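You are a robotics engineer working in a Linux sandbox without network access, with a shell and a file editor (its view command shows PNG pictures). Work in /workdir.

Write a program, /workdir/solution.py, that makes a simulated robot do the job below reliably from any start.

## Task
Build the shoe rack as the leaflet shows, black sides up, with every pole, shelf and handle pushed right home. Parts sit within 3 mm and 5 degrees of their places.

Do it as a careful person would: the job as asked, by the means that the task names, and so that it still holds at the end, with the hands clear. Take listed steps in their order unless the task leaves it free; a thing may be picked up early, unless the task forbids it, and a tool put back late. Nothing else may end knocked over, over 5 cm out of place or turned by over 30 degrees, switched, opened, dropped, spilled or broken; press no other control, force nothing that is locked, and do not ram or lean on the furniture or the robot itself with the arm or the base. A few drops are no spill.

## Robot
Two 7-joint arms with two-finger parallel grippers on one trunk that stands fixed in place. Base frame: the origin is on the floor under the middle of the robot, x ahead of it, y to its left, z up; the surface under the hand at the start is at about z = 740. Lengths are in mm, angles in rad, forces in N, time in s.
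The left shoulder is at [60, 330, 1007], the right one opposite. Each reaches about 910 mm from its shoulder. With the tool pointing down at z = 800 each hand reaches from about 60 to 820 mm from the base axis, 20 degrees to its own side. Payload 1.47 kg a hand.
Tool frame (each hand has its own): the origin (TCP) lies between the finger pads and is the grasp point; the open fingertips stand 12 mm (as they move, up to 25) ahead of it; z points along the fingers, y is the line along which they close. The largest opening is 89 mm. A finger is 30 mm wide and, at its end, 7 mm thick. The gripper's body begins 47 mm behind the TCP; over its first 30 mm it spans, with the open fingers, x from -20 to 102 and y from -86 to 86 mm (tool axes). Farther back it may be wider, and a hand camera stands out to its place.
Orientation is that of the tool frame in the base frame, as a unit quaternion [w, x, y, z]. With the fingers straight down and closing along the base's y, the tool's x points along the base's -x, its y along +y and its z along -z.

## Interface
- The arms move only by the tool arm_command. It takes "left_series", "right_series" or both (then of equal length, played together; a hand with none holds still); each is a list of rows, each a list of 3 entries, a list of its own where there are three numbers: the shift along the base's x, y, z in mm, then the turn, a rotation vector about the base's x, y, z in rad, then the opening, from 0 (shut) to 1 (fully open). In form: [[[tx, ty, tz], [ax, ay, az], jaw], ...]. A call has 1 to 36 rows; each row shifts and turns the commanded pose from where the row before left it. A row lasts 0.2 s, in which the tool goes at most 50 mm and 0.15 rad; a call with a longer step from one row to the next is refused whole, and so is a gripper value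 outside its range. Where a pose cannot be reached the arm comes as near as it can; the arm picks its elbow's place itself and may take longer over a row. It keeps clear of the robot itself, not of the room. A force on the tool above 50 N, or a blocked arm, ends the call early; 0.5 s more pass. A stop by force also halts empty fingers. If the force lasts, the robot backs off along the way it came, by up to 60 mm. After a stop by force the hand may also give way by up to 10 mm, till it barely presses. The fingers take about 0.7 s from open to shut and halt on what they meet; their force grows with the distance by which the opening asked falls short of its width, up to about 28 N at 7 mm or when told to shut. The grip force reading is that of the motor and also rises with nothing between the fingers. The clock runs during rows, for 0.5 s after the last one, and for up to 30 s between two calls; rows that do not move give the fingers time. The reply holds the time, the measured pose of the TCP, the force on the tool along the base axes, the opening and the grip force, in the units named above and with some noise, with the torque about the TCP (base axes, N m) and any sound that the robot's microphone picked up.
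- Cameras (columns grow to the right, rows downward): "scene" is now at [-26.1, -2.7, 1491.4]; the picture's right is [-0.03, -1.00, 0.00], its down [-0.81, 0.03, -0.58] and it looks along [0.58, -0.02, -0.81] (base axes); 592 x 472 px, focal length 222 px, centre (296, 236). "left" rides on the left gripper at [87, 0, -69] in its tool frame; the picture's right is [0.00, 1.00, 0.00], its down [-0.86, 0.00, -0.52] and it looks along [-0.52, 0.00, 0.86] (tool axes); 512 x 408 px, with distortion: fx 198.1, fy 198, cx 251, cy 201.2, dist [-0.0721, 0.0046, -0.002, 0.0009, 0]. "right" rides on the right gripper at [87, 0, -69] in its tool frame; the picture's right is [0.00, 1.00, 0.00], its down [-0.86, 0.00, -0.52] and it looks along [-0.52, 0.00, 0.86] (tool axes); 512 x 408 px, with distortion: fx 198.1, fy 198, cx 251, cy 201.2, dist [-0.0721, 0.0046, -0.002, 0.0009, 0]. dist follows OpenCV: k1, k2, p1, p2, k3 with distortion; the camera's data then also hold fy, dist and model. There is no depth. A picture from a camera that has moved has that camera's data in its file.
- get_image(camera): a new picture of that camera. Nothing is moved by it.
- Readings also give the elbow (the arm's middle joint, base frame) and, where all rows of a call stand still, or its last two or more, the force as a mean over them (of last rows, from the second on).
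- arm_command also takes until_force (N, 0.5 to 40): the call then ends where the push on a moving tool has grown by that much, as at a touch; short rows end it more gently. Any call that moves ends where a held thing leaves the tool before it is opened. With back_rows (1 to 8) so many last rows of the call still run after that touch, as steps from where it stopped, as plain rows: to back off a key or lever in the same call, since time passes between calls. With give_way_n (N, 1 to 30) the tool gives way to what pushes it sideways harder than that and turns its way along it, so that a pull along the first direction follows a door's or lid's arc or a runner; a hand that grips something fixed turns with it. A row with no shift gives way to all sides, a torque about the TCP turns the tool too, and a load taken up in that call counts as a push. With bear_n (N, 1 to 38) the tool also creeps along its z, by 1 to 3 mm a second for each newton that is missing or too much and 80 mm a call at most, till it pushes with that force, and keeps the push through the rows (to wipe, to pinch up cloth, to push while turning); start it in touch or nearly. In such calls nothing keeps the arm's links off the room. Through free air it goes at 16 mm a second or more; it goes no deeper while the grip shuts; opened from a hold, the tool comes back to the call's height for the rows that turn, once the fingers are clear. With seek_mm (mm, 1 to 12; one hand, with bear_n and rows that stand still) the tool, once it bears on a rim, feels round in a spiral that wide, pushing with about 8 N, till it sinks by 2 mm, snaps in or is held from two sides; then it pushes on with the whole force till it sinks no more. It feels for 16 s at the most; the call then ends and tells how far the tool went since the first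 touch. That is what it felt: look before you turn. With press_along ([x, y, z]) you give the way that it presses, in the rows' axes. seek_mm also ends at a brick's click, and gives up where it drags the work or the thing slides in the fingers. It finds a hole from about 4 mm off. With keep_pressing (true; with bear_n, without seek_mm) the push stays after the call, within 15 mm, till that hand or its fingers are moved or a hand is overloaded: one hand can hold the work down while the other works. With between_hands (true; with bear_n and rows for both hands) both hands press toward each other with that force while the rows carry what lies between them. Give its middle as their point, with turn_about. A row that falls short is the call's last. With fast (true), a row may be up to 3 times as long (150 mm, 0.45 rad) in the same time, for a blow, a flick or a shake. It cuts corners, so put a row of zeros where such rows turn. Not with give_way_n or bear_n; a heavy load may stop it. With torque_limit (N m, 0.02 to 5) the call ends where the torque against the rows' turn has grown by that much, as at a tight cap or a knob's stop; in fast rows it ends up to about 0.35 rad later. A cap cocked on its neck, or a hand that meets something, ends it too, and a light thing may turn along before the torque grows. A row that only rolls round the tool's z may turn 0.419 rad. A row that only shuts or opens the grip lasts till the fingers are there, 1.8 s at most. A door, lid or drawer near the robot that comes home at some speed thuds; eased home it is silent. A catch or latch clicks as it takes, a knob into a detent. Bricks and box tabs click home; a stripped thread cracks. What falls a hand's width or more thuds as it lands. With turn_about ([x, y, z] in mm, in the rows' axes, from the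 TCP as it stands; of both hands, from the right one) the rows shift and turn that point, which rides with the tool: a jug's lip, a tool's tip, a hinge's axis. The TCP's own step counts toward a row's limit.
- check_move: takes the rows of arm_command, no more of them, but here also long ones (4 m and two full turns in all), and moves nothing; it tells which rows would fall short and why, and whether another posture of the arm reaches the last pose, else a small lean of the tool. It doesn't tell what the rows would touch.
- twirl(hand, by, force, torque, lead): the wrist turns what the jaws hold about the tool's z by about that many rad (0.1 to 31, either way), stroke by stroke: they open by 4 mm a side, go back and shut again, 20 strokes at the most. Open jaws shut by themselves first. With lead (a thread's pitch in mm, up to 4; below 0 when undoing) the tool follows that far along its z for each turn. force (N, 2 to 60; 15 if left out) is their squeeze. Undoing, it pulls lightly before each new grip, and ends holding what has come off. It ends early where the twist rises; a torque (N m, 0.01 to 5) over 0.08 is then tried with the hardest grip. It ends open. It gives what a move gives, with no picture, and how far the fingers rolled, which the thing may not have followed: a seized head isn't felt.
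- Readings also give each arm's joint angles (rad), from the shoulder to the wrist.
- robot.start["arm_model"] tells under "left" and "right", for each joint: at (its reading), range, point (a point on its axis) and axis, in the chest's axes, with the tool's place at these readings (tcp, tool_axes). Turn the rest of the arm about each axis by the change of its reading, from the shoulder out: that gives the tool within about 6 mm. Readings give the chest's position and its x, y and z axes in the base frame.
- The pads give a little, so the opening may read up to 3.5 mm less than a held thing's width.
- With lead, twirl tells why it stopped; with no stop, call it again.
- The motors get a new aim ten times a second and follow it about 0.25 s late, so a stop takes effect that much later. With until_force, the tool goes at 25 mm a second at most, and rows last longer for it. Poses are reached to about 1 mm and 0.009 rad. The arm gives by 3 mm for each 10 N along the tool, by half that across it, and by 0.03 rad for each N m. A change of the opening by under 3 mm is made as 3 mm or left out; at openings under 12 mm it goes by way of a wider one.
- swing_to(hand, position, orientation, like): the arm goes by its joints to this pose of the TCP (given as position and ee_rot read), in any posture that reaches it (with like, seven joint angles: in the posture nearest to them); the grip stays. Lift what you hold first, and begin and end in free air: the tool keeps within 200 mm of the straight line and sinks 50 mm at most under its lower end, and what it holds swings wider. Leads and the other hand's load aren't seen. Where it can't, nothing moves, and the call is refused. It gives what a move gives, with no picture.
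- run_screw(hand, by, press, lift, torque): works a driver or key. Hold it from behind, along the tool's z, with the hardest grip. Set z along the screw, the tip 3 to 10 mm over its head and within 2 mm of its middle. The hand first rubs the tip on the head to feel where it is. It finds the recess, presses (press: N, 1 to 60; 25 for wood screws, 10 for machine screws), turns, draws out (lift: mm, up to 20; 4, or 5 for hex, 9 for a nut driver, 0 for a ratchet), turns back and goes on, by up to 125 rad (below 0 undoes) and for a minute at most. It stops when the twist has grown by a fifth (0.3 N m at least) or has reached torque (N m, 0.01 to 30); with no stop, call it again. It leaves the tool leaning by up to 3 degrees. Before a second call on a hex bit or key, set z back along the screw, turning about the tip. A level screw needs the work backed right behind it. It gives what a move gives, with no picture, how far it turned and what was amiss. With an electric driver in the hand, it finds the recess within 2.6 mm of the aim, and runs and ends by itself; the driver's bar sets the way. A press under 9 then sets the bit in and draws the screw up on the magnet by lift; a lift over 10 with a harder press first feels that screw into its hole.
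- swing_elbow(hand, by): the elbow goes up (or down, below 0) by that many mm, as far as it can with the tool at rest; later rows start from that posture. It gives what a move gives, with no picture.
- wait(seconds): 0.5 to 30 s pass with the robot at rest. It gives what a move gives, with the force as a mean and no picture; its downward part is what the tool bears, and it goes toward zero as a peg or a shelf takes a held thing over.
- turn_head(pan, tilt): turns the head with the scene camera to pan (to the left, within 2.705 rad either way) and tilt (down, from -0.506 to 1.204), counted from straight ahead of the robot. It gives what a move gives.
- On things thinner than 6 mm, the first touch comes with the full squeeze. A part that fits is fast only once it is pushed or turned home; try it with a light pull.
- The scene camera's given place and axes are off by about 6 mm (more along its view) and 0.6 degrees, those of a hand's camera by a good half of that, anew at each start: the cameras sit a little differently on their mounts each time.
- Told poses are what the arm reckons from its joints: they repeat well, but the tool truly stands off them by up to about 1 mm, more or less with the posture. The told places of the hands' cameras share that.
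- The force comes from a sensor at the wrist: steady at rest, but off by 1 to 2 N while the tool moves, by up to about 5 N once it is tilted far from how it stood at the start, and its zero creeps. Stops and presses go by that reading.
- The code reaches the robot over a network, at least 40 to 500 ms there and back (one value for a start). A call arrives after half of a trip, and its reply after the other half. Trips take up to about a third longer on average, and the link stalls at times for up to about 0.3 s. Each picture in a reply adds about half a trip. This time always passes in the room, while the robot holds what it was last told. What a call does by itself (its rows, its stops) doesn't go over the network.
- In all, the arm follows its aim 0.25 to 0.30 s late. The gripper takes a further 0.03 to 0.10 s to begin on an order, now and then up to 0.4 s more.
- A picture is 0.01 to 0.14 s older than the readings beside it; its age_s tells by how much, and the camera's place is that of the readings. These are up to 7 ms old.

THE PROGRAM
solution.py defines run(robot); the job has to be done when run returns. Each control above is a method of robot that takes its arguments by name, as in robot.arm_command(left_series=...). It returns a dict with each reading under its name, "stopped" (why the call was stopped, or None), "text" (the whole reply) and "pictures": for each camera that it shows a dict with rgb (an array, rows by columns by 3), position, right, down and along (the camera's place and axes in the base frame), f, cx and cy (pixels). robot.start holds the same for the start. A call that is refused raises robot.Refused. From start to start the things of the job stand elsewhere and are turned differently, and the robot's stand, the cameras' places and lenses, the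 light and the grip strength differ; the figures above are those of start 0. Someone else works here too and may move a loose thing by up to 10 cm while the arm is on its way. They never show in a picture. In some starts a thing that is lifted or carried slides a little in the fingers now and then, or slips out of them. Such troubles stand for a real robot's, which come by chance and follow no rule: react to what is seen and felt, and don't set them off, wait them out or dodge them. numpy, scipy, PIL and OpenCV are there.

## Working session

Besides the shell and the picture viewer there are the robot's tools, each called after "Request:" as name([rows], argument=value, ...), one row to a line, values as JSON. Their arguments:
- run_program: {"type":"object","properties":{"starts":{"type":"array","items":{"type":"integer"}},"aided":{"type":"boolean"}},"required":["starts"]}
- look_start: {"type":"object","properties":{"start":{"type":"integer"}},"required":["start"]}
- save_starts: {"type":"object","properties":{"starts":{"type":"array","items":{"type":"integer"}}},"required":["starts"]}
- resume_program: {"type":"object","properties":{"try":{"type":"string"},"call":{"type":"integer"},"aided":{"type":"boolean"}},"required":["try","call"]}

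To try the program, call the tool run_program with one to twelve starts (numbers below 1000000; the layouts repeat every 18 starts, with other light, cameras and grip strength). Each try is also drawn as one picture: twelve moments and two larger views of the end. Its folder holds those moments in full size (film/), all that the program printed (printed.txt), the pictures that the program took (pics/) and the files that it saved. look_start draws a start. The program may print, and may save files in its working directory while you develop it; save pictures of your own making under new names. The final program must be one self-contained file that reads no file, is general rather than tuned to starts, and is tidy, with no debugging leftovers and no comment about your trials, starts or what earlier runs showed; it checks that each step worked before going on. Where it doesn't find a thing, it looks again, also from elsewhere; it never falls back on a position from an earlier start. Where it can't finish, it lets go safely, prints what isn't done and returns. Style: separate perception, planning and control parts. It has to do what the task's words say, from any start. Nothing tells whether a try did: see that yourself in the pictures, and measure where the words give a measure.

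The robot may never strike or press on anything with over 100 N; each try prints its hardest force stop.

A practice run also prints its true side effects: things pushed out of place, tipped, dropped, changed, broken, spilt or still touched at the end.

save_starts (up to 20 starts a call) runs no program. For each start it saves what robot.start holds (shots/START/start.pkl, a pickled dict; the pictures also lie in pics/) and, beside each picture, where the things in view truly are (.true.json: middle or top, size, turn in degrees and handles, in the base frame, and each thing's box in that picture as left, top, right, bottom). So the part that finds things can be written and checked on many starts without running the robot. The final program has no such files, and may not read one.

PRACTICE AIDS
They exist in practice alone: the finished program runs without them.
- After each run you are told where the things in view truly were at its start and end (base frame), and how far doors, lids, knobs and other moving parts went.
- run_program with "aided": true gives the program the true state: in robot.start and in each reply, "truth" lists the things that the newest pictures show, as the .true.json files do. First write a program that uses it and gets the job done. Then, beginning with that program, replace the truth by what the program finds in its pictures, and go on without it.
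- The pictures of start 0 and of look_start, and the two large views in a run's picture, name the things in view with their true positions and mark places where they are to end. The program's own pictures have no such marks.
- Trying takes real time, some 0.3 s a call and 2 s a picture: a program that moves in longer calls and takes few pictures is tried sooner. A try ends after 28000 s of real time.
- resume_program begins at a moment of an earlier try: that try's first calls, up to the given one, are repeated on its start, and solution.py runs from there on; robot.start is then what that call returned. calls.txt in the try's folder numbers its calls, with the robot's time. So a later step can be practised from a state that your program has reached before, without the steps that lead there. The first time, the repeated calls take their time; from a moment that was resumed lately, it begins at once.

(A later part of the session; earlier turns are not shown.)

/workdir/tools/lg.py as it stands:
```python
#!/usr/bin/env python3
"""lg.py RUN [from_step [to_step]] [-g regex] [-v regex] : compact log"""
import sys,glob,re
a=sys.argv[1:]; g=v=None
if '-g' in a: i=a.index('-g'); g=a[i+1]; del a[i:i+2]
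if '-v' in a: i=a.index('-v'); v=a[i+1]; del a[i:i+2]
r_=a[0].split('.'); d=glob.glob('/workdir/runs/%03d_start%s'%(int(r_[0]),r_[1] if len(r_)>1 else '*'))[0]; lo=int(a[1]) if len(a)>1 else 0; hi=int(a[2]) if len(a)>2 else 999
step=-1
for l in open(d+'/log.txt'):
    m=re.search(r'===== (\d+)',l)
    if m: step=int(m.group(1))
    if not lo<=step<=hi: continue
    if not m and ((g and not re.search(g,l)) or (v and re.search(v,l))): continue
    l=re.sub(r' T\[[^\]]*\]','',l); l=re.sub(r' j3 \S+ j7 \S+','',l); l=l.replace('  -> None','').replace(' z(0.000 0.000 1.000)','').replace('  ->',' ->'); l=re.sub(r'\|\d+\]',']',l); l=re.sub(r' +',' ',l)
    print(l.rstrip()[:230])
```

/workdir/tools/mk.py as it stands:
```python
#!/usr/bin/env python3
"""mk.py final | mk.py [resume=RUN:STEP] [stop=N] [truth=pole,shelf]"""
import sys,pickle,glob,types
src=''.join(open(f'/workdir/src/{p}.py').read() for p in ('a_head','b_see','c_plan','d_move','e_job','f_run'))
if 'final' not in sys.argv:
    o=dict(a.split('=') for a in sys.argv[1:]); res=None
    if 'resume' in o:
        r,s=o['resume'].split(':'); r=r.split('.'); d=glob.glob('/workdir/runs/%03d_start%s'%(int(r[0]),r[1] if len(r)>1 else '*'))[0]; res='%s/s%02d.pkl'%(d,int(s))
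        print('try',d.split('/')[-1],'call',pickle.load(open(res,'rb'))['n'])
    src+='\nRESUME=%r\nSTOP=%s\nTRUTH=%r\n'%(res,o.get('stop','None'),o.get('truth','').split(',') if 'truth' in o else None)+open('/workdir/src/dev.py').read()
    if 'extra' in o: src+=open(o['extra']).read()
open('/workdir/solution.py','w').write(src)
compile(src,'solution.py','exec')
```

```bash
cd /workdir; python3 tools/lg.py 52 17 18 -g 'press |steady|EXC|find_rack_end|truth sh' | head -70; python3 tools/mk.py
```

```text
[576] ===== 17 left handle
[600] find_rack_end -> (<532.3 -120.1 1082.0 y0.01>, 0.991)
[608] press -> 1114.225 right at <545.3 -322.7 1139.5 y1.17 z(0.092 -0.005 -0.996)> F[ 0. -0.3 16. ] o0.0 sw-0
[619] steady_force -> [-0.7 0.4 1.4] left at <538.4 104.7 1197.1 y0.02 z(-0.000 -0.972 0.233)> F[-0.7 0.4 1.4] o14.7 sw-17 other [ 0.2 -0.3 15.7]
[622] press -> 1189.637 left at <538.4 104.6 1185.3 y0.02 z(-0.000 -0.972 0.233)> F[-0.6 0.2 1.5] o14.7 sw-19 other [ 0.2 0. 15.7]
[628] press -> 1177.196 left at <537.8 104.8 1172.8 y-0.01 z(-0.003 -0.971 0.239)> F[-0.1 -0.4 42.3] o14.4 sw-21 other [ 0.3 0.2 15.3]
[631] steady_force -> [-0.6 -0.2 -2.5] left at <537.9 104.6 1176.0 y0.04 z(-0.001 -0.971 0.237)> F[-0.6 -0.2 -2.5] o14.7 sw-20 other [ 0.1 -0.2 15.9]
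[649] press -> 1185.770 left at <536.2 79.0 1212.8 y-27.83 z(0.222 -0.125 -0.967)> F[-0.3 0.7 43.6] o0.0 sw-13
[658] press -> 1185.991 left at <597.2 81.1 1214.1 y-24.86 z(0.388 -0.179 -0.904)> F[-0.5 0.5 36.9] o0.0 sw-16
[666] press -> 1185.797 left at <475.4 75.7 1211.0 y-31.36 z(0.075 -0.042 -0.996)> F[-0.8 0.3 38.4] o0.0 sw-11
[668] ===== 18 right handle
[692] find_rack_end -> (<530.6 -119.6 1082.0 y0.24>, 0.857)
[699] press -> 1186.239 left at <536.4 79.9 1213.3 y-27.83 z(0.231 -0.116 -0.966)> F[-0.1 -0.1 17.1] o0.0 sw-0
[715] steady_force -> [-0.4 0.1 1. ] right at <538.6 -342.5 1198.7 y0.72 z(-0.013 0.989 0.147)> F[-0.4 0.1 1. ] o14.7 sw-21 other [-0.2 0.1 17.2]
[719] press -> 1187.389 right at <538.8 -342.3 1184.8 y0.41 z(-0.007 0.989 0.148)> F[0.1 0.1 3.7] o14.7 sw-21 other [-0.4 0.3 17.1]
[723] press -> 1176.675 right at <538.8 -342.2 1174.0 y0.57 z(-0.010 0.988 0.152)> F[-0.1 0.5 35.6] o14.7 sw-22 other [-0.2 -0.1 16.8]
[726] steady_force -> [ 0.3 0.7 -2.6] right at <538.8 -342.7 1177.5 y0.57 z(-0.010 0.989 0.150)> F[ 0.3 0.7 -2.6] o14.7 sw-21 other [-0.9 0.4 17.1]
[742] press -> 1184.626 right at <544.3 -321.8 1209.8 y1.03 z(0.084 0.001 -0.996)> F[ 0. -0.3 41.8] o0.0 sw-2
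[752] press -> 1184.179 right at <605.6 -322.7 1211.2 y0.74 z(0.254 -0.002 -0.967)> F[-0.2 -0.3 35.5] o0.0 sw-3
[763] press -> 1184.549 right at <479.9 -322.4 1209.8 y1.04 z(0.090 -0.001 -0.996)> F[-0.2 -0.7 36.5] o0.0 sw3
```

Request:
run_program(starts=[72,73,74,75,76,77,78,79,80,81,82,83], aided=true)

```text
start 72: the program ran to its end; ended at 1171 s after 749 calls; force stops 0; side effects: none; picture: runs/053_start72/film.png
truly, at the start (base frame, mm): cloth shelf middle [461.0, -37.0, 763.0], turned -90.0 degrees; cloth shelf middle [470.0, 460.0, 763.0], turned 1.0 degrees; cloth shelf middle [473.0, -503.0, 763.0], turned -1.0 degrees; steel pole middle [667.0, 102.0, 825.0], turned -86.0 degrees; steel pole middle [674.0, 52.0, 825.0], turned -86.0 degrees; steel pole middle [675.0, 5.0, 825.0], turned -86.0 degrees; steel pole middle [679.0, -46.0, 825.0], turned -86.0 degrees; sleeved panel middle [525.0, 258.0, 812.0], turned -88.0 degrees; sleeved panel middle [470.0, -299.0, 812.0], turned -90.0 degrees; steel pole middle [683.0, -96.0, 825.0], turned -86.0 degrees; steel pole middle [689.0, -144.0, 825.0], turned -86.0 degrees; steel pole middle [694.0, -197.0, 825.0], turned -86.0 degrees; steel pole middle [698.0, -245.0, 825.0], turned -86.0 degrees; sleeved panel middle [524.0, 308.0, 812.0], turned -88.0 degrees; sleeved panel middle [470.0, -349.0, 812.0], turned -90.0 degrees; rack handle middle [279.0, 130.0, 748.0], turned -1.0 degrees
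truly, at the end (base frame, mm): cloth shelf middle [462.0, -40.0, 763.0], turned -90.0 degrees; cloth shelf middle [462.0, -40.0, 934.0], turned -90.0 degrees; cloth shelf middle [461.0, -40.0, 1105.0], turned 90.0 degrees; sleeved panel middle [464.0, 163.0, 846.0], turned -90.0 degrees; sleeved panel middle [462.0, -243.0, 846.0], turned -90.0 degrees; steel pole middle [359.0, -241.0, 1019.0], turned -157.0 degrees; sleeved panel middle [462.0, 163.0, 1017.0], turned -90.0 degrees; sleeved panel middle [460.0, -242.0, 1017.0], turned -90.0 degrees; rack handle middle [463.0, 163.0, 1152.0], turned 90.0 degrees; rack handle middle [460.0, -242.0, 1151.0], turned -90.0 degrees
NOT DONE []
calls 749 clock 1170.8 cpu 24

start 73: the program ran to its end; ended at 1391 s after 801 calls; force stops 0; side effects: none; picture: runs/053_start73/film.png
truly, at the start (base frame, mm): cloth shelf middle [529.0, -8.0, 763.0], turned -88.0 degrees; cloth shelf middle [494.0, 447.0, 763.0], turned 0.0 degrees; cloth shelf middle [534.0, -512.0, 763.0], turned 0.0 degrees; steel pole middle [696.0, 181.0, 825.0], turned -92.0 degrees; steel pole middle [696.0, 130.0, 825.0], turned -92.0 degrees; steel pole middle [692.0, 83.0, 825.0], turned -92.0 degrees; steel pole middle [690.0, 32.0, 825.0], turned -92.0 degrees; sleeved panel middle [544.0, 250.0, 812.0], turned -90.0 degrees; sleeved panel middle [654.0, -284.0, 812.0], turned -83.0 degrees; steel pole middle [689.0, -18.0, 825.0], turned -92.0 degrees; steel pole middle [690.0, -66.0, 825.0], turned -92.0 degrees; steel pole middle [689.0, -120.0, 825.0], turned -92.0 degrees; steel pole middle [687.0, -168.0, 825.0], turned -92.0 degrees; sleeved panel middle [543.0, 300.0, 812.0], turned -90.0 degrees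; sleeved panel middle [660.0, -333.0, 812.0], turned -83.0 degrees; rack handle middle [346.0, 129.0, 748.0], turned 3.0 degrees
truly, at the end (base frame, mm): cloth shelf middle [532.0, -8.0, 763.0], turned -88.0 degrees; cloth shelf middle [531.0, -8.0, 934.0], turned -88.0 degrees; cloth shelf middle [531.0, -8.0, 1105.0], turned 92.0 degrees; sleeved panel middle [525.0, 194.0, 846.0], turned -88.0 degrees; sleeved panel middle [538.0, -211.0, 846.0], turned -88.0 degrees; steel pole middle [436.0, -214.0, 1019.0], turned -79.0 degrees; sleeved panel middle [525.0, 194.0, 1017.0], turned -89.0 degrees; sleeved panel middle [538.0, -212.0, 1017.0], turned -88.0 degrees; rack handle middle [525.0, 194.0, 1152.0], turned 92.0 degrees; rack handle middle [537.0, -211.0, 1151.0], turned -88.0 degrees
(step 16 call 520) shelf 3: the part slipped out of the right hand
NOT DONE []
calls 801 clock 1391.2 cpu 26

start 74: the program ran to its end; ended at 1184 s after 763 calls; force stops 0; side effects: none; picture: runs/053_start74/film.png
truly, at the start (base frame, mm): cloth shelf middle [501.0, -74.0, 763.0], turned -92.0 degrees; cloth shelf middle [471.0, 409.0, 763.0], turned 0.0 degrees; cloth shelf middle [472.0, -548.0, 763.0], turned 3.0 degrees; steel pole middle [663.0, 73.0, 825.0], turned -91.0 degrees; steel pole middle [665.0, 22.0, 825.0], turned -91.0 degrees; steel pole middle [662.0, -25.0, 825.0], turned -91.0 degrees; steel pole middle [661.0, -76.0, 825.0], turned -91.0 degrees; sleeved panel middle [476.0, 186.0, 812.0], turned -94.0 degrees; sleeved panel middle [494.0, -333.0, 812.0], turned -92.0 degrees; steel pole middle [660.0, -126.0, 825.0], turned -91.0 degrees; steel pole middle [662.0, -174.0, 825.0], turned -91.0 degrees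; steel pole middle [663.0, -228.0, 825.0], turned -91.0 degrees; steel pole middle [662.0, -276.0, 825.0], turned -91.0 degrees; sleeved panel middle [480.0, 236.0, 812.0], turned -94.0 degrees; sleeved panel middle [492.0, -383.0, 812.0], turned -92.0 degrees; rack handle middle [293.0, 71.0, 748.0], turned 0.0 degrees
truly, at the end (base frame, mm): cloth shelf middle [505.0, -74.0, 763.0], turned -91.0 degrees; cloth shelf middle [505.0, -74.0, 934.0], turned -91.0 degrees; cloth shelf middle [504.0, -74.0, 1105.0], turned 89.0 degrees; sleeved panel middle [509.0, 128.0, 846.0], turned -91.0 degrees; sleeved panel middle [499.0, -277.0, 846.0], turned -91.0 degrees; sleeved panel middle [510.0, 129.0, 1017.0], turned -92.0 degrees; sleeved panel middle [500.0, -276.0, 1017.0], turned -91.0 degrees; rack handle middle [509.0, 128.0, 1152.0], turned 89.0 degrees; rack handle middle [499.0, -277.0, 1151.0], turned -91.0 degrees
(step 8 call 213) left panel on shelf 1: the part slipped out of the left hand
NOT DONE []
calls 763 clock 1183.9 cpu 25

start 75: the program ran to its end; ended at 345 s after 236 calls; force stops 0; side effects: none; picture: runs/053_start75/film.png
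truly, at the start (base frame, mm): cloth shelf middle [482.0, 37.0, 763.0], turned -92.0 degrees; cloth shelf middle [468.0, 514.0, 763.0], turned 1.0 degrees; cloth shelf middle [504.0, -453.0, 763.0], turned -1.0 degrees; steel pole middle [689.0, 180.0, 825.0], turned -94.0 degrees; steel pole middle [688.0, 130.0, 825.0], turned -94.0 degrees; steel pole middle [682.0, 83.0, 825.0], turned -94.0 degrees; steel pole middle [679.0, 32.0, 825.0], turned -94.0 degrees; sleeved panel middle [549.0, 298.0, 812.0], turned -92.0 degrees; sleeved panel middle [533.0, -240.0, 812.0], turned -88.0 degrees; steel pole middle [675.0, -18.0, 825.0], turned -94.0 degrees; steel pole middle [675.0, -66.0, 825.0], turned -94.0 degrees; steel pole middle [672.0, -120.0, 825.0], turned -94.0 degrees; steel pole middle [669.0, -167.0, 825.0], turned -94.0 degrees; sleeved panel middle [550.0, 348.0, 812.0], turned -92.0 degrees; sleeved panel middle [534.0, -290.0, 812.0], turned -88.0 degrees; rack handle middle [281.0, 183.0, 748.0], turned 6.0 degrees
truly, at the end (base frame, mm): cloth shelf middle [483.0, 38.0, 763.0], turned -92.0 degrees; cloth shelf middle [468.0, 514.0, 763.0], turned 1.0 degrees; cloth shelf middle [504.0, -453.0, 763.0], turned -1.0 degrees; steel pole middle [689.0, 180.0, 825.0], turned -94.0 degrees; steel pole middle [688.0, 130.0, 825.0], turned -94.0 degrees; steel pole middle [591.0, 238.0, 849.0], turned -33.0 degrees; steel pole middle [388.0, 244.0, 850.0], turned -33.0 degrees; sleeved panel middle [549.0, 298.0, 812.0], turned -92.0 degrees; sleeved panel middle [500.0, -193.0, 802.0], turned -92.0 degrees; steel pole middle [375.0, -161.0, 849.0], turned -142.0 degrees; steel pole middle [578.0, -167.0, 849.0], turned -149.0 degrees; steel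 pole middle [672.0, -120.0, 825.0], turned -94.0 degrees; steel pole middle [668.0, -167.0, 825.0], turned -94.0 degrees; sleeved panel middle [550.0, 348.0, 812.0], turned -92.0 degrees; sleeved panel middle [534.0, -290.0, 812.0], turned -88.0 degrees; rack handle middle [281.0, 183.0, 748.0], turned 6.0 degrees
(step 7 call 193) right panel on shelf 1: the part slipped out of the right hand
(step 7 call 200) right panel on shelf 1: the panel was not on its stand
(step 7 call 207) right panel on shelf 1: the panel was not on its stand
(step 7 call 214) right panel on shelf 1: the panel was not on its stand
(step 7 call 221) right panel on shelf 1: the panel was not on its stand
(step 7 call 228) right panel on shelf 1: the panel was not on its stand
(step 7 call 235) right panel on shelf 1: the panel was not on its stand
NOT DONE ['right panel on shelf 1']
calls 236 clock 345.1 cpu 9

start 76: the program ran to its end; ended at 651 s after 356 calls; force stops 0; side effects: sr shelf is still touched; picture: runs/053_start76/film.png
truly, at the start (base frame, mm): cloth shelf middle [484.0, -45.0, 763.0], turned -90.0 degrees; cloth shelf middle [480.0, 466.0, 763.0], turned 1.0 degrees; cloth shelf middle [490.0, -511.0, 763.0], turned 0.0 degrees; steel pole middle [683.0, 123.0, 825.0], turned -93.0 degrees; steel pole middle [683.0, 73.0, 825.0], turned -93.0 degrees; steel pole middle [678.0, 26.0, 825.0], turned -92.0 degrees; steel pole middle [676.0, -25.0, 825.0], turned -92.0 degrees; sleeved panel middle [494.0, 240.0, 812.0], turned -98.0 degrees; sleeved panel middle [458.0, -301.0, 812.0], turned -91.0 degrees; steel pole middle [674.0, -75.0, 825.0], turned -92.0 degrees; steel pole middle [675.0, -123.0, 825.0], turned -92.0 degrees; steel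 pole middle [673.0, -177.0, 825.0], turned -93.0 degrees; steel pole middle [671.0, -225.0, 825.0], turned -92.0 degrees; sleeved panel middle [501.0, 289.0, 812.0], turned -98.0 degrees; sleeved panel middle [457.0, -351.0, 812.0], turned -91.0 degrees; rack handle middle [294.0, 96.0, 748.0], turned -4.0 degrees
truly, at the end (base frame, mm): cloth shelf middle [300.0, 318.0, 903.0], turned -76.0 degrees; cloth shelf middle [342.0, 228.0, 1053.0], turned -76.0 degrees; cloth shelf middle [490.0, -511.0, 763.0], turned 0.0 degrees; steel pole middle [683.0, 123.0, 825.0], turned -93.0 degrees; steel pole middle [683.0, 73.0, 825.0], turned -93.0 degrees; steel pole middle [378.0, 463.0, 1086.0], turned -14.0 degrees; steel pole middle [186.0, 400.0, 1108.0], turned -42.0 degrees; sleeved panel middle [281.0, 433.0, 1092.0], turned -76.0 degrees; sleeved panel middle [358.0, 116.0, 852.0], turned -76.0 degrees; steel pole middle [673.0, -177.0, 825.0], turned -93.0 degrees; steel pole middle [671.0, -225.0, 825.0], turned -93.0 degrees; sleeved panel middle [489.0, 309.0, 826.0], turned -95.0 degrees; sleeved panel middle [457.0, -351.0, 812.0], turned -91.0 degrees; rack handle middle [300.0, 248.0, 748.0], turned -25.0 degrees; rack handle middle [220.0, -131.0, 748.0], turned -24.0 degrees
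(step 9 call 297) shelf 2: the rack was not found
(step 9 call 304) shelf 2: the rack was not found
(step 9 call 312) shelf 2: the rack was not found
(step 9 call 322) shelf 2: the rack was not found
(step 9 call 332) shelf 2: the rack was not found
(step 9 call 342) shelf 2: the rack was not found
(step 9 call 350) shelf 2: the rack was not found
NOT DONE ['shelf 2']
calls 356 clock 650.5 cpu 14

start 77: the program ran to its end; ended at 1247 s after 752 calls; force stops 0; side effects: none; picture: runs/053_start77/film.png
truly, at the start (base frame, mm): cloth shelf middle [486.0, -18.0, 763.0], turned -89.0 degrees; cloth shelf middle [475.0, 455.0, 763.0], turned 0.0 degrees; cloth shelf middle [662.0, -508.0, 763.0], turned -179.0 degrees; steel pole middle [648.0, 176.0, 825.0], turned -90.0 degrees; steel pole middle [650.0, 125.0, 825.0], turned -90.0 degrees; steel pole middle [648.0, 78.0, 825.0], turned -90.0 degrees; steel pole middle [648.0, 27.0, 825.0], turned -90.0 degrees; sleeved panel middle [562.0, 248.0, 812.0], turned -97.0 degrees; sleeved panel middle [480.0, -287.0, 812.0], turned -85.0 degrees; steel pole middle [648.0, -23.0, 825.0], turned -90.0 degrees; steel pole middle [650.0, -71.0, 825.0], turned -90.0 degrees; steel pole middle [651.0, -125.0, 825.0], turned -90.0 degrees; steel pole middle [651.0, -173.0, 825.0], turned -90.0 degrees; sleeved panel middle [568.0, 298.0, 812.0], turned -97.0 degrees; sleeved panel middle [485.0, -336.0, 812.0], turned -85.0 degrees; rack handle middle [301.0, 123.0, 748.0], turned 3.0 degrees
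truly, at the end (base frame, mm): cloth shelf middle [488.0, -20.0, 763.0], turned -89.0 degrees; cloth shelf middle [487.0, -20.0, 934.0], turned -89.0 degrees; cloth shelf middle [487.0, -20.0, 1105.0], turned -89.0 degrees; sleeved panel middle [483.0, 183.0, 846.0], turned -89.0 degrees; sleeved panel middle [492.0, -222.0, 846.0], turned -89.0 degrees; steel pole middle [390.0, -224.0, 1019.0], turned -92.0 degrees; sleeved panel middle [482.0, 181.0, 1017.0], turned -89.0 degrees; sleeved panel middle [491.0, -223.0, 1017.0], turned -89.0 degrees; rack handle middle [482.0, 183.0, 1152.0], turned 91.0 degrees; rack handle middle [491.0, -222.0, 1151.0], turned -89.0 degrees
NOT DONE []
calls 752 clock 1246.4 cpu 25

start 78: the program ran to its end; ended at 1281 s after 767 calls; force stops 0; side effects: none; picture: runs/053_start78/film.png
truly, at the start (base frame, mm): cloth shelf middle [480.0, -13.0, 763.0], turned -92.0 degrees; cloth shelf middle [468.0, 462.0, 763.0], turned -2.0 degrees; cloth shelf middle [446.0, -478.0, 763.0], turned 1.0 degrees; steel pole middle [699.0, 145.0, 825.0], turned -92.0 degrees; steel pole middle [700.0, 95.0, 825.0], turned -92.0 degrees; steel pole middle [697.0, 48.0, 825.0], turned -92.0 degrees; steel pole middle [695.0, -3.0, 825.0], turned -92.0 degrees; sleeved panel middle [519.0, 245.0, 812.0], turned -86.0 degrees; sleeved panel middle [505.0, -272.0, 812.0], turned -86.0 degrees; steel pole middle [694.0, -53.0, 825.0], turned -92.0 degrees; steel pole middle [695.0, -101.0, 825.0], turned -92.0 degrees; steel pole middle [695.0, -155.0, 825.0], turned -92.0 degrees; steel pole middle [693.0, -203.0, 825.0], turned -92.0 degrees; sleeved panel middle [516.0, 294.0, 812.0], turned -86.0 degrees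; sleeved panel middle [509.0, -322.0, 812.0], turned -86.0 degrees; rack handle middle [297.0, 164.0, 748.0], turned 0.0 degrees
truly, at the end (base frame, mm): cloth shelf middle [483.0, -14.0, 763.0], turned -92.0 degrees; cloth shelf middle [483.0, -13.0, 934.0], turned -92.0 degrees; cloth shelf middle [482.0, -14.0, 1105.0], turned 88.0 degrees; sleeved panel middle [488.0, 189.0, 846.0], turned -92.0 degrees; sleeved panel middle [478.0, -216.0, 846.0], turned -91.0 degrees; steel pole middle [375.0, -213.0, 1019.0], turned -138.0 degrees; sleeved panel middle [487.0, 187.0, 1017.0], turned -92.0 degrees; sleeved panel middle [477.0, -216.0, 1017.0], turned -91.0 degrees; rack handle middle [488.0, 189.0, 1152.0], turned 88.0 degrees; rack handle middle [476.0, -216.0, 1151.0], turned -92.0 degrees
NOT DONE []
calls 767 clock 1280.7 cpu 24

start 79: the program ran to its end; ended at 1245 s after 802 calls; force stops 0; side effects: none; picture: runs/053_start79/film.png
truly, at the start (base frame, mm): cloth shelf middle [477.0, -14.0, 763.0], turned -93.0 degrees; cloth shelf middle [475.0, 455.0, 763.0], turned 0.0 degrees; cloth shelf middle [486.0, -493.0, 763.0], turned 0.0 degrees; steel pole middle [647.0, 117.0, 825.0], turned -71.0 degrees; steel pole middle [665.0, 70.0, 825.0], turned -71.0 degrees; steel pole middle [678.0, 25.0, 825.0], turned -71.0 degrees; steel pole middle [695.0, -23.0, 825.0], turned -71.0 degrees; sleeved panel middle [500.0, 247.0, 812.0], turned -85.0 degrees; sleeved panel middle [507.0, -289.0, 812.0], turned -85.0 degrees; steel pole middle [711.0, -70.0, 825.0], turned -71.0 degrees; steel pole middle [729.0, -115.0, 825.0], turned -71.0 degrees; steel pole middle [748.0, -166.0, 825.0], turned -71.0 degrees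; steel pole middle [763.0, -211.0, 825.0], turned -71.0 degrees; sleeved panel middle [496.0, 296.0, 812.0], turned -85.0 degrees; sleeved panel middle [512.0, -339.0, 812.0], turned -85.0 degrees; rack handle middle [267.0, 124.0, 748.0], turned 0.0 degrees
truly, at the end (base frame, mm): cloth shelf middle [479.0, -17.0, 763.0], turned -91.0 degrees; cloth shelf middle [479.0, -17.0, 934.0], turned -91.0 degrees; cloth shelf middle [479.0, -17.0, 1105.0], turned 88.0 degrees; sleeved panel middle [485.0, 186.0, 846.0], turned -92.0 degrees; sleeved panel middle [475.0, -220.0, 846.0], turned -91.0 degrees; steel pole middle [372.0, -217.0, 1019.0], turned -47.0 degrees; sleeved panel middle [485.0, 186.0, 1017.0], turned -92.0 degrees; sleeved panel middle [474.0, -219.0, 1017.0], turned -92.0 degrees; rack handle middle [484.0, 185.0, 1152.0], turned 88.0 degrees; rack handle middle [474.0, -220.0, 1151.0], turned -92.0 degrees
(step 9 call 263) shelf 2: the shelf did not settle on the poles
(step 16 call 515) shelf 3: the part slipped out of the right hand
(step 18 call 711) right handle: the handle did not come between the fingers
NOT DONE []
calls 802 clock 1245.2 cpu 29

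start 80: the program ran to its end; ended at 1147 s after 758 calls; force stops 0; side effects: none; picture: runs/053_start80/film.png
truly, at the start (base frame, mm): cloth shelf middle [476.0, -22.0, 763.0], turned -90.0 degrees; cloth shelf middle [481.0, 455.0, 763.0], turned -178.0 degrees; cloth shelf middle [501.0, -504.0, 763.0], turned 2.0 degrees; steel pole middle [715.0, 141.0, 825.0], turned -98.0 degrees; steel pole middle [710.0, 90.0, 825.0], turned -98.0 degrees; steel pole middle [701.0, 44.0, 825.0], turned -98.0 degrees; steel pole middle [694.0, -7.0, 825.0], turned -98.0 degrees; sleeved panel middle [475.0, 251.0, 812.0], turned -92.0 degrees; sleeved panel middle [551.0, -276.0, 812.0], turned -89.0 degrees; steel pole middle [687.0, -56.0, 825.0], turned -98.0 degrees; steel pole middle [683.0, -104.0, 825.0], turned -98.0 degrees; steel pole middle [677.0, -158.0, 825.0], turned -98.0 degrees; steel pole middle [670.0, -205.0, 825.0], turned -98.0 degrees; sleeved panel middle [476.0, 301.0, 812.0], turned -92.0 degrees; sleeved panel middle [552.0, -326.0, 812.0], turned -89.0 degrees; rack handle middle [285.0, 97.0, 748.0], turned 3.0 degrees
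truly, at the end (base frame, mm): cloth shelf middle [479.0, -26.0, 763.0], turned -89.0 degrees; cloth shelf middle [479.0, -26.0, 934.0], turned 91.0 degrees; cloth shelf middle [479.0, -26.0, 1105.0], turned 91.0 degrees; sleeved panel middle [477.0, 177.0, 846.0], turned -89.0 degrees; sleeved panel middle [481.0, -228.0, 846.0], turned -90.0 degrees; sleeved panel middle [477.0, 175.0, 1017.0], turned -90.0 degrees; sleeved panel middle [481.0, -228.0, 1017.0], turned -90.0 degrees; rack handle middle [477.0, 177.0, 1152.0], turned 91.0 degrees; rack handle middle [481.0, -228.0, 1151.0], turned -89.0 degrees
NOT DONE []
calls 758 clock 1147.0 cpu 24

start 81: the program ran to its end; ended at 1186 s after 793 calls; force stops 0; side effects: none; picture: runs/053_start81/film.png
truly, at the start (base frame, mm): cloth shelf middle [480.0, -70.0, 763.0], turned -90.0 degrees; cloth shelf middle [475.0, 405.0, 763.0], turned 0.0 degrees; cloth shelf middle [462.0, -534.0, 763.0], turned 7.0 degrees; steel pole middle [665.0, 95.0, 825.0], turned -93.0 degrees; steel pole middle [665.0, 44.0, 825.0], turned -93.0 degrees; steel pole middle [660.0, -3.0, 825.0], turned -93.0 degrees; steel pole middle [657.0, -54.0, 825.0], turned -93.0 degrees; sleeved panel middle [555.0, 204.0, 812.0], turned -86.0 degrees; sleeved panel middle [552.0, -315.0, 812.0], turned -91.0 degrees; steel pole middle [655.0, -104.0, 825.0], turned -93.0 degrees; steel pole middle [655.0, -152.0, 825.0], turned -93.0 degrees; steel pole middle [653.0, -206.0, 825.0], turned -93.0 degrees; steel pole middle [650.0, -254.0, 825.0], turned -93.0 degrees; sleeved panel middle [552.0, 254.0, 812.0], turned -86.0 degrees; sleeved panel middle [551.0, -365.0, 812.0], turned -91.0 degrees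; rack handle middle [292.0, 93.0, 748.0], turned -6.0 degrees
truly, at the end (base frame, mm): cloth shelf middle [482.0, -70.0, 763.0], turned -90.0 degrees; cloth shelf middle [482.0, -70.0, 934.0], turned -90.0 degrees; cloth shelf middle [481.0, -70.0, 1105.0], turned 90.0 degrees; sleeved panel middle [481.0, 132.0, 846.0], turned -90.0 degrees; sleeved panel middle [483.0, -272.0, 846.0], turned -89.0 degrees; steel pole middle [381.0, -273.0, 1019.0], turned -96.0 degrees; sleeved panel middle [480.0, 134.0, 1017.0], turned -90.0 degrees; sleeved panel middle [483.0, -273.0, 1017.0], turned -90.0 degrees; rack handle middle [480.0, 133.0, 1152.0], turned 90.0 degrees; rack handle middle [483.0, -272.0, 1151.0], turned -90.0 degrees
(step 7 call 191) right panel on shelf 1: the part slipped out of the right hand
(step 17 call 621) left handle: the handle was not seen in the hand
NOT DONE []
calls 793 clock 1185.7 cpu 25

start 82: the program ran to its end; ended at 384 s after 262 calls; force stops 0; side effects: none; picture: runs/053_start82/film.png
truly, at the start (base frame, mm): cloth shelf middle [480.0, -20.0, 763.0], turned -90.0 degrees; cloth shelf middle [446.0, 461.0, 763.0], turned -3.0 degrees; cloth shelf middle [549.0, -495.0, 763.0], turned 0.0 degrees; steel pole middle [695.0, 138.0, 825.0], turned -97.0 degrees; steel pole middle [691.0, 88.0, 825.0], turned -97.0 degrees; steel pole middle [683.0, 41.0, 825.0], turned -97.0 degrees; steel pole middle [677.0, -9.0, 825.0], turned -97.0 degrees; sleeved panel middle [524.0, 239.0, 812.0], turned -97.0 degrees; sleeved panel middle [523.0, -288.0, 812.0], turned -85.0 degrees; steel pole middle [671.0, -59.0, 825.0], turned -97.0 degrees; steel pole middle [668.0, -107.0, 825.0], turned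 -97.0 degrees; steel pole middle [663.0, -161.0, 825.0], turned -97.0 degrees; steel pole middle [657.0, -208.0, 825.0], turned -97.0 degrees; sleeved panel middle [530.0, 289.0, 812.0], turned -97.0 degrees; sleeved panel middle [527.0, -337.0, 812.0], turned -85.0 degrees; rack handle middle [299.0, 176.0, 748.0], turned -9.0 degrees
truly, at the end (base frame, mm): cloth shelf middle [484.0, -21.0, 763.0], turned -89.0 degrees; cloth shelf middle [446.0, 461.0, 763.0], turned -3.0 degrees; cloth shelf middle [549.0, -495.0, 763.0], turned 0.0 degrees; steel pole middle [695.0, 138.0, 825.0], turned -97.0 degrees; steel pole middle [692.0, 88.0, 825.0], turned -97.0 degrees; steel pole middle [583.0, 183.0, 849.0], turned -37.0 degrees; steel pole middle [380.0, 180.0, 850.0], turned -62.0 degrees; sleeved panel middle [450.0, 203.0, 799.0], turned -99.0 degrees; sleeved panel middle [486.0, -223.0, 846.0], turned -89.0 degrees; steel pole middle [385.0, -225.0, 849.0], turned -152.0 degrees; steel pole middle [588.0, -222.0, 849.0], turned -155.0 degrees; steel pole middle [663.0, -161.0, 825.0], turned -97.0 degrees; steel pole middle [658.0, -208.0, 825.0], turned -97.0 degrees; sleeved panel middle [530.0, 289.0, 812.0], turned -97.0 degrees; sleeved panel middle [527.0, -337.0, 812.0], turned -85.0 degrees; rack handle middle [298.0, 176.0, 748.0], turned -8.0 degrees
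(step 8 call 218) left panel on shelf 1: the part slipped out of the left hand
(step 8 call 225) left panel on shelf 1: the panel was not on its stand
(step 8 call 232) left panel on shelf 1: the panel was not on its stand
(step 8 call 239) left panel on shelf 1: the panel was not on its stand
(step 8 call 246) left panel on shelf 1: the panel was not on its stand
(step 8 call 253) left panel on shelf 1: the panel was not on its stand
(step 8 call 260) left panel on shelf 1: the panel was not on its stand
NOT DONE ['left panel on shelf 1']
calls 262 clock 383.9 cpu 10

start 83: the program ran to its end; ended at 1326 s after 783 calls; force stops 0; side effects: none; picture: runs/053_start83/film.png
truly, at the start (base frame, mm): cloth shelf middle [474.0, -136.0, 763.0], turned -90.0 degrees; cloth shelf middle [481.0, 337.0, 763.0], turned -1.0 degrees; cloth shelf middle [504.0, -596.0, 763.0], turned 4.0 degrees; steel pole middle [683.0, 42.0, 825.0], turned -91.0 degrees; steel pole middle [685.0, -9.0, 825.0], turned -91.0 degrees; steel pole middle [682.0, -56.0, 825.0], turned -91.0 degrees; steel pole middle [681.0, -107.0, 825.0], turned -91.0 degrees; sleeved panel middle [552.0, 136.0, 812.0], turned -91.0 degrees; sleeved panel middle [522.0, -382.0, 812.0], turned -91.0 degrees; steel pole middle [680.0, -157.0, 825.0], turned -91.0 degrees; steel pole middle [682.0, -205.0, 825.0], turned -91.0 degrees; steel pole middle [682.0, -259.0, 825.0], turned -91.0 degrees; steel pole middle [681.0, -307.0, 825.0], turned -91.0 degrees; sleeved panel middle [553.0, 186.0, 812.0], turned -91.0 degrees; sleeved panel middle [522.0, -432.0, 812.0], turned -91.0 degrees; rack handle middle [282.0, 2.0, 748.0], turned -6.0 degrees
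truly, at the end (base frame, mm): cloth shelf middle [477.0, -140.0, 763.0], turned -90.0 degrees; cloth shelf middle [477.0, -140.0, 934.0], turned -90.0 degrees; cloth shelf middle [476.0, -140.0, 1105.0], turned 90.0 degrees; sleeved panel middle [476.0, 63.0, 846.0], turned -90.0 degrees; sleeved panel middle [479.0, -342.0, 846.0], turned -90.0 degrees; sleeved panel middle [475.0, 61.0, 1017.0], turned -90.0 degrees; sleeved panel middle [478.0, -342.0, 1017.0], turned -90.0 degrees; rack handle middle [475.0, 62.0, 1152.0], turned 90.0 degrees; rack handle middle [477.0, -343.0, 1151.0], turned -90.0 degrees
NOT DONE []
calls 783 clock 1325.5 cpu 25
```

```bash
cd /workdir; python3 tools/lg.py 53.75 7 7 -v 'raise_elbow' | head -50; python3 tools/lg.py 53.82 8 8 -v 'raise_elbow' | head -40
```

```text
[183] ===== 7 right panel on shelf 1
[183] best_hold -> <0.0 0.0 3.0 y0.00 z(0.087 0.000 -0.996)>
[184] grip -> 40.100 right at <572.1 -169.0 973.2 y17.40 z(0.087 0.027 -0.996)> F[0. 0.2 0. ] o40.1 sw1
[184] route [(573, -168, 1013), (513, -241, 1013), (513, -241, 962)] gap 28 stretch 504
[185] travel right at <511.9 -241.8 961.6 y2.44 z(0.260 0.009 -0.966)> F[-0.1 -0.4 0.8] o40.1 sw-1
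[186] view 186 right
[186] find_panel -> <532.6 -240.4 872.0 y2.05>
[187] grip -> 24.100 right at <511.8 -241.7 961.5 y2.44 z(0.260 0.009 -0.966)> F[-0.1 -0.4 0.4] o24.1 sw-1
[187] route [(533, -240, 907)] gap 25 stretch 409
[188] travel right at <532.9 -241.2 906.7 y1.96 z(0.090 -0.000 -0.996)> F[0.4 0.1 0.6] o24.1 sw0
[190] align right at <532.3 -240.2 874.6 y2.07 z(0.092 -0.000 -0.996)> F[ 0. -0.1 0.5] o24.1 sw0
[191] grip -> 1.700 right at <532.3 -240.3 874.5 y2.07 z(0.092 -0.000 -0.996)> F[-0.1 -0.2 0.8] o1.7 sw0
[192] route [(472, -209, 1068)] gap 35 stretch 452
[193] >> heard: thud
[193] >> stopped in row 3 (right hand): the held thing left the tool; the commanded pose is now the measured one
[193] EXC Slip('the part slipped out of the right hand')
[193] ===== 7 right panel on shelf 1
[193] best_hold -> <0.0 0.0 3.0 y0.00 z(0.087 0.000 -0.996)>
[194] grip -> 40.100 right at <471.2 -210.8 1066.2 y-1.60 z(0.098 -0.005 -0.995)> F[0. 0. 0.8] o40.1 sw-2
[194] route [(513, -241, 962)] gap 59 stretch 445
[195] travel right at <512.5 -241.4 962.3 y2.17 z(0.254 0.013 -0.967)> F[-0.1 -0.1 0. ] o40.1 sw-1
[196] view 196 right
[196] find_panel
[196] route [(503, -242, 1002)] gap 59 stretch 369
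[197] travel right at <502.4 -242.2 1001.8 y2.18 z(0.344 0.017 -0.939)> F[0.2 0.1 0.5] o40.1 sw-1
[198] view 198 right
[198] find_panel
[198] route [(442, -273, 994)] gap 87 stretch 359
[199] travel right at <442.2 -273.4 993.2 y4.74 z(0.343 0.032 -0.939)> F[ 0.2 -0.5 0.2] o40.1 sw-0
[200] view 200 right
[200] find_on_table -> (<533.6 -264.3 740.0 y2.06>, 0.666)
[200] find_stand -> <533.6 -264.3 740.0 y2.06>
[200] EXC Mishap('the panel was not on its stand')
[200] ===== 7 right panel on shelf 1
[200] best_hold -> <0.0 0.0 3.0 y0.00 z(0.087 0.000 -0.996)>
[201] grip -> 40.100 right at <442.2 -273.4 993.6 y4.73 z(0.342 0.032 -0.939)> F[ 0.1 -0.2 0.3] o40.1 sw-0
[201] route [(513, -240, 962)] gap 58 stretch 369
[202] travel right at <512.8 -239.8 961.9 y1.92 z(0.260 0.014 -0.966)> F[-0.5 0.2 1. ] o40.1 sw-1
[203] view 203 right
[203] find_panel
[203] route [(503, -240, 1002)] gap 58 stretch 369
[204] travel right at <502.5 -240.7 1001.8 y1.96 z(0.339 0.014 -0.941)> F[0.4 0. 0.1] o40.1 sw-2
[205] view 205 right
[205] find_panel
[205] route [(442, -272, 994)] gap 86 stretch 359
[206] travel right at <442.3 -272.1 992.8 y5.00 z(0.342 0.031 -0.939)> F[0.4 0. 0.7] o40.1 sw-0
[207] view 207 right
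[207] find_on_table -> (<533.1 -264.4 740.0 y2.02>, 0.698)
[207] find_stand -> <533.1 -264.4 740.0 y2.02>
[207] EXC Mishap('the panel was not on its stand')
[207] ===== 8 left panel on shelf 1
[207] route [(300, -460, 1180)] gap 49 stretch 464
[208] travel right at <298.9 -459.7 1179.3 y-28.60 z(-0.006 0.001 -1.000)> F[ 0. -0.3 -0.2] o24.0 sw11
[208] best_hold -> <0.0 0.0 3.0 y0.00 z(0.087 0.000 -0.996)>
[209] grip -> 40.000 left at <299.1 418.2 1179.5 y20.15 z(-0.002 -0.000 -1.000)> F[ 0.1 -0.3 0.2] o40.0 sw14
[209] route [(504, 242, 962)] gap 64 stretch 457
[210] travel left at <503.2 241.4 961.4 y-7.32 z(0.254 -0.028 -0.967)> F[ 0.1 -0.1 0.7] o40.0 sw-1
[211] view 211 left
[211] find_panel -> <523.9 239.2 872.0 y-7.04>
[212] grip -> 24.000 left at <503.4 241.6 961.3 y-7.31 z(0.257 -0.030 -0.966)> F[0.1 0. 0.1] o24.0 sw-1
[212] route [(524, 239, 907)] gap 25 stretch 401
[213] travel left at <524.0 239.6 907.0 y-7.23 z(0.085 -0.013 -0.996)> F[ 0.3 -0.7 0.5] o24.0 sw0
[215] align left at <524.3 239.6 874.6 y-7.23 z(0.085 -0.013 -0.996)> F[ 0. -0.1 0.1] o24.0 sw0
[216] grip -> 1.600 left at <524.2 239.0 875.3 y-7.23 z(0.085 -0.013 -0.996)> F[ 0.1 -0.2 0.9] o1.6 sw0
[217] route [(525, 239, 1069), (481, 228, 1069), (481, 228, 1069)] gap 30 stretch 482
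[218] >> heard: thud
[218] >> stopped in row 7 (left hand): the held thing left the tool; the commanded pose is now the measured one
[218] EXC Slip('the part slipped out of the left hand')
[218] ===== 8 left panel on shelf 1
[218] best_hold -> <0.0 0.0 3.0 y0.00 z(0.087 0.000 -0.996)>
[219] grip -> 40.000 left at <480.6 228.9 1068.0 y0.47 z(0.086 -0.004 -0.996)> F[ 0. -0.1 0. ] o40.0 sw-1
[219] route [(504, 242, 962)] gap 64 stretch 451
[220] travel left at <503.9 242.2 961.7 y-7.54 z(0.256 -0.031 -0.966)> F[ 0.2 -0.4 0. ] o40.0 sw-1
[221] view 221 left
[221] find_panel
[221] route [(494, 243, 1002)] gap 64 stretch 360
[222] travel left at <494.0 242.6 1000.7 y-7.46 z(0.339 -0.044 -0.940)> F[ 0.1 -0.4 0. ] o40.0 sw-1
[223] view 223 left
[223] find_panel
[223] route [(436, 276, 994)] gap 85 stretch 351
[224] travel left at <436.3 276.0 992.7 y-7.45 z(0.342 -0.046 -0.938)> F[ 0.2 0.2 -0.3] o40.0 sw-0
[225] view 225 left
[225] find_on_table -> (<527.5 262.7 740.0 y-7.00>, 0.767)
[225] find_stand -> <527.5 262.7 740.0 y-7.00>
[225] EXC Mishap('the panel was not on its stand')
[225] ===== 8 left panel on shelf 1
[225] best_hold -> <0.0 0.0 3.0 y0.00 z(0.087 0.000 -0.996)>
[226] grip -> 40.000 left at <436.3 275.8 993.0 y-7.90 z(0.340 -0.049 -0.939)> F[ 0.2 -0.2 0. ] o40.0 sw0
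[226] route [(505, 240, 962)] gap 63 stretch 361
[227] travel left at <503.8 240.2 962.5 y-7.08 z(0.262 -0.030 -0.965)> F[-0.1 -0.2 0.1] o40.0 sw-1
```

```bash
cd /workdir; python3 tools/lg.py 53.76 9 9 -v 'raise_elbow|route' | head -110
```

```text
[227] ===== 9 shelf 2
[227] best_stance -> (0.258, 0.349)
[228] travel right at <351.5 -360.7 1161.6 y-9.39 z(0.184 0.003 -0.983)> F[-0.4 -0.3 1.4] o24.0 sw-10
[229] travel right at <404.6 -240.0 1145.1 y14.49 z(0.335 0.084 -0.939)> F[-0.4 0. 0.8] o24.0 sw-20
[230] grip -> 60.000 right at <404.6 -240.0 1145.1 y14.49 z(0.335 0.084 -0.939)> F[-0.2 0.1 0.6] o60.0 sw-20
[230] best_stance -> (-0.443, 0.349)
[231] travel left at <405.9 166.1 1145.6 y-25.19 z(0.312 -0.138 -0.940)> F[ 1.1 -0.4 0.1] o24.0 sw-6
[232] grip -> 60.000 left at <406.2 165.9 1145.9 y-25.63 z(0.307 -0.140 -0.941)> F[ 0.8 -0.1 0.3] o60.0 sw-6
[233] view 233 left
[233] find_sockets -> {(-1, 1):[395.9 157.6 949.4]}
[233] find_sockets -> {(-1, 1):[395.5 157.8 948.5]}
[233] find_sockets -> {(1, 1):[593.9 155.2 889.6]}
[233] find_held_shelf
[233] end_is_on_poles -> False
[234] view 234 left
[234] find_on_table -> (<486.4 -31.5 740.0 y0.65>, 0.845)
[234] find_shelf_outline -> (<486.5 -45.4 740.0 y0.64>, 0.624)
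[234] find_rack_end -> (<486.7 -44.6 740.0 y0.81>, 0.992)
[234] track_rack -> 0.931
[235] travel left at <352.5 280.7 1163.3 y-4.56 z(0.172 -0.045 -0.984)> F[0.5 0.3 0.1] o60.0 sw0
[236] travel left at <299.1 396.1 1180.4 y15.51 z(-0.001 0.006 -1.000)> F[ 0. -0.1 -0.1] o60.0 sw13
[237] travel left at <291.4 422.5 1035.3 y53.06 z(0.041 0.132 -0.990)> F[ 0.2 0.2 -0.1] o60.0 sw2
[238] travel left at <284.5 449.4 890.0 y91.00 z(-0.012 0.256 -0.966)> F[0. 0.1 0.1] o60.0 sw-9
[239] view 239 left
[239] find_on_table -> (<466.9 465.8 740.0 y90.96>, 0.661)
[239] find_shelf_outline -> (<480.4 466.0 740.0 y90.96>, 0.482)
[239] find_sockets -> {(-1, 1):[279.2 362.1 786. ], (1, 1):[275.7 564.4 786. ]}
[239] find_shelf -> (<480.5 466.6 740.0 y90.98>, {(-1, 1):[279.2 362.1 786. ], (1, 1):[275.7 564.4 786. ]})
[239] best_hold -> <0.0 207.7 47.4 y0.00 z(0.000 -0.259 -0.966)>
[240] grip -> 22.800 left at <284.5 449.3 890.3 y90.92 z(-0.012 0.257 -0.966)> F[-0.2 0. 0.2] o22.8 sw-9
[241] travel left at <265.9 463.2 808.9 y91.08 z(0.254 0.007 -0.967)> F[-0.1 0.3 0.1] o22.8 sw31
[242] >> left hand out of reach, approached as far as the arm can: row 1
[243] >> left hand out of reach, approached as far as the arm can: row 1
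[244] view 244 left
[244] find_sockets -> {(1, 1):[275.6 564. 786. ], (-1, 1):[278.7 361.8 786. ]}
[248] align left at <266.9 463.3 808.3 y91.08 z(0.251 0.007 -0.968)> F[1. 0.3 0.2] o22.8 sw30
[249] touch -> True left at <273.2 462.9 784.3 y91.08 z(0.254 0.007 -0.967)> F[0.4 0. 0.2] o22.8 sw22
[250] grip -> 14.900 left at <273.5 463.2 784.7 y91.24 z(0.246 0.007 -0.969)> F[ 0.5 -0.2 2. ] o14.9 sw22
[252] travel left at <274.0 462.7 996.9 y91.22 z(0.342 0.006 -0.940)> F[ 0.8 0.2 -0.5] o14.9 sw52
[253] view 253 right
[253] HELD shelf truth-belief [-0.1 2.9 1.7] tilt 6 yaw 1.0
[253] find_on_table -> (<486.7 -57.5 740.0 y0.51>, 0.920)
[253] find_shelf_outline -> (<486.6 -44.1 740.0 y0.58>, 0.750)
[253] find_rack_end -> (<486.6 -44.0 740.0 y0.71>, 0.993)
[253] track_rack -> 0.635
[254] travel left at <484.6 162.6 997.8 y0.89 z(0.012 -0.337 -0.941)> F[ 0.2 -0.1 -0.8] o14.9 sw13
[255] view 255 right
[255] HELD shelf truth-belief [3.2 0.5 4. ] tilt 6 yaw -89.0
[255] find_sockets -> {(-1, -1):[ 391.4 -246.4 1043.2], (1, -1):[ 594.2 -241.9 1047.8]}
[255] find_held_shelf -> <489.9 -47.5 977.3 y1.28 z(-0.025 0.110 0.994)>
[257] view 257 right
[257] HELD shelf truth-belief [-0. 0.6 -1.2] tilt 0 yaw -90.0
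[257] find_sockets -> {(-1, -1):[ 387.2 -246.8 987.6], (1, -1):[ 590.2 -245.4 986.9]}
[257] find_held_shelf -> <487.2 -42.9 942.1 y0.38 z(0.004 -0.004 1.000)>
[259] view 259 right
[259] HELD shelf truth-belief [ 0.2 0.6 -0.1] tilt 0 yaw -90.0
[259] find_sockets -> {(-1, -1):[ 387.7 -246.8 980.8], (1, -1):[ 590.6 -245.5 978.2]}
[259] find_held_shelf -> <487.3 -43.1 933.7 y0.37 z(0.013 -0.001 1.000)>
[264] align left at <484.7 163.0 977.2 y0.77 z(-0.002 -0.234 -0.972)> F[ 0.1 0.1 -1.1] o14.9 sw8
[265] touch -> True left at <484.6 163.3 966.4 y0.71 z(0.005 -0.236 -0.972)> F[-0.7 0.3 0.3] o14.4 sw8
[266] view 266 right
[266] HELD shelf truth-belief [ 0. -0.2 1.7] tilt 1 yaw -89.0
[266] find_sockets -> {(-1, -1):[ 389.5 -247.2 974.9], (1, -1):[ 592.4 -244.6 975.2]}
[266] find_held_shelf -> <488.4 -43.9 924.9 y0.74 z(-0.002 0.021 1.000)>
[266] end_is_on_poles -> True
[267] touch -> False left at <486.0 162.1 965.8 y0.71 z(0.005 -0.234 -0.972)> F[0.1 0.2 7.6] o14.4 sw7
[268] grip -> 21.600 left at <485.9 162.3 965.5 y0.71 z(0.005 -0.234 -0.972)> F[-0.1 0.6 -0.7] o21.6 sw7
[270] grip -> 0.000 right at <404.6 -240.1 1145.1 y14.37 z(0.335 0.084 -0.939)> F[-0.7 -0.4 0.8] o0.0 sw-20
[270] best_stance -> (0.190, 0.087)
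[271] travel right at <501.5 -245.5 989.9 y10.79 z(0.085 0.018 -0.996)> F[-0.3 -0.5 0.5] o0.0 sw-4
[273] align right at <502.1 -244.8 991.7 y10.79 z(0.087 0.018 -0.996)> F[-0.4 0.1 0.5] o0.0 sw-4
[274] touch -> True right at <502.4 -244.9 980.7 y10.79 z(0.087 0.018 -0.996)> F[-0.7 -0.5 1.2] o0.0 sw-4
[281] press -> 949.923 right at <502.9 -244.2 975.2 y10.93 z(0.091 0.013 -0.996)> F[-0.2 3. 43.6] o0.0 sw-4
[282] ease_off right at <502.3 -243.5 975.4 y10.82 z(0.095 0.011 -0.995)> F[-0.5 -0.6 1.9] o0.0 sw-4
[283] travel right at <501.5 -244.6 990.7 y10.82 z(0.091 0.011 -0.996)> F[-0.3 -0.2 0.7] o0.0 sw-4
[283] press_home -> 5.923
[284] grip -> 16.100 left at <483.8 162.3 1004.6 y0.47 z(0.003 -0.221 -0.975)> F[ 0.1 -0.5 0.1] o16.1 sw10
[284] best_stance -> (-0.384, 0.087)
[285] travel left at <494.9 152.9 990.9 y-22.17 z(0.078 -0.019 -0.997)> F[ 0.5 -0.6 0. ] o12.5 sw5
[287] align left at <495.7 153.8 991.1 y-22.18 z(0.078 -0.015 -0.997)> F[ 0.1 -0.5 0.2] o12.5 sw5
[288] touch -> True left at <496.3 154.0 974.7 y-21.94 z(0.072 -0.018 -0.997)> F[ 0.2 -0.6 0. ] o12.0 sw4
[293] press -> 935.334 left at <496.3 153.7 960.4 y-21.72 z(0.073 -0.020 -0.997)> F[ 1.1 -0.1 33.5] o12.0 sw3
[294] travel left at <495.4 154.6 990.8 y-22.20 z(0.091 -0.026 -0.996)> F[ 0.1 -0.1 0.2] o12.7 sw5
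[294] best_stance -> (-0.443, 0.349)
[295] travel left at <406.7 166.4 1147.2 y-25.53 z(0.320 -0.147 -0.936)> F[ 0.9 0.1 -2.5] o13.9 sw28
[296] grip -> 60.700 left at <406.8 165.3 1146.2 y-25.60 z(0.317 -0.151 -0.936)> F[ 0.9 0.2 -1.4] o60.7 sw28
[297] view 297 left
[297] find_on_table -> (<484.1 25.1 911.0 y0.46>, 0.396)
[297] find_shelf_outline -> (<485.7 28.2 911.0 y0.23>, 0.149)
[297] find_rack_end -> (<484.5 19.6 911.0 y0.08>, 0.167)
[297] EXC Mishap('the rack was not found')
[297] ===== 9 shelf 2
[297] best_stance -> (0.190, 0.087)
[298] travel right at <501.7 -244.5 990.7 y10.81 z(0.091 0.011 -0.996)> F[-0.8 0.2 0.7] o0.0 sw-4
[298] align right at <501.7 -244.5 990.7 y10.81 z(0.091 0.011 -0.996)> F[-0.8 0.2 0.7] o0.0 sw-4
[299] touch -> False right at <501.5 -244.3 963.1 y10.81 z(0.091 0.011 -0.996)> F[-0.3 -0.3 0.9] o0.0 sw-4
[300] press -> 930.127 right at <502.1 -244.5 955.4 y10.81 z(0.091 0.011 -0.996)> F[-0.7 -0.3 0.7] o0.0 sw-3
[301] travel right at <501.2 -244.4 990.8 y10.81 z(0.091 0.011 -0.996)> F[-0.2 -0.2 0.5] o0.0 sw-4
[301] best_stance -> (0.257, 0.349)
[302] travel right at <405.7 -238.9 1145.9 y14.51 z(0.340 0.085 -0.936)> F[-0.1 -0.6 1.2] o0.0 sw-18
[303] grip -> 60.000 right at <406.0 -238.8 1146.2 y14.49 z(0.336 0.086 -0.938)> F[-0.5 0. 1.1] o60.0 sw-18
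[304] view 304 right
[304] find_on_table -> (<411.8 -11.3 911.0 y-8.15>, 0.521)
[304] find_shelf_outline -> (<412.1 -11.3 911.0 y-8.30>, 0.192)
[304] find_rack_end -> (<413.4 -6.9 911.0 y-8.43>, 0.276)
[304] EXC Mishap('the rack was not found')
[304] ===== 9 shelf 2
[305] grip -> 0.000 right at <406.1 -238.8 1146.2 y14.49 z(0.336 0.086 -0.938)> F[-0.3 -0.2 1. ] o0.0 sw-18
[305] best_stance -> (0.190, 0.087)
[306] travel right at <501.9 -244.0 991.0 y10.70 z(0.088 0.008 -0.996)> F[-0.5 0.3 0.7] o0.0 sw-4
```

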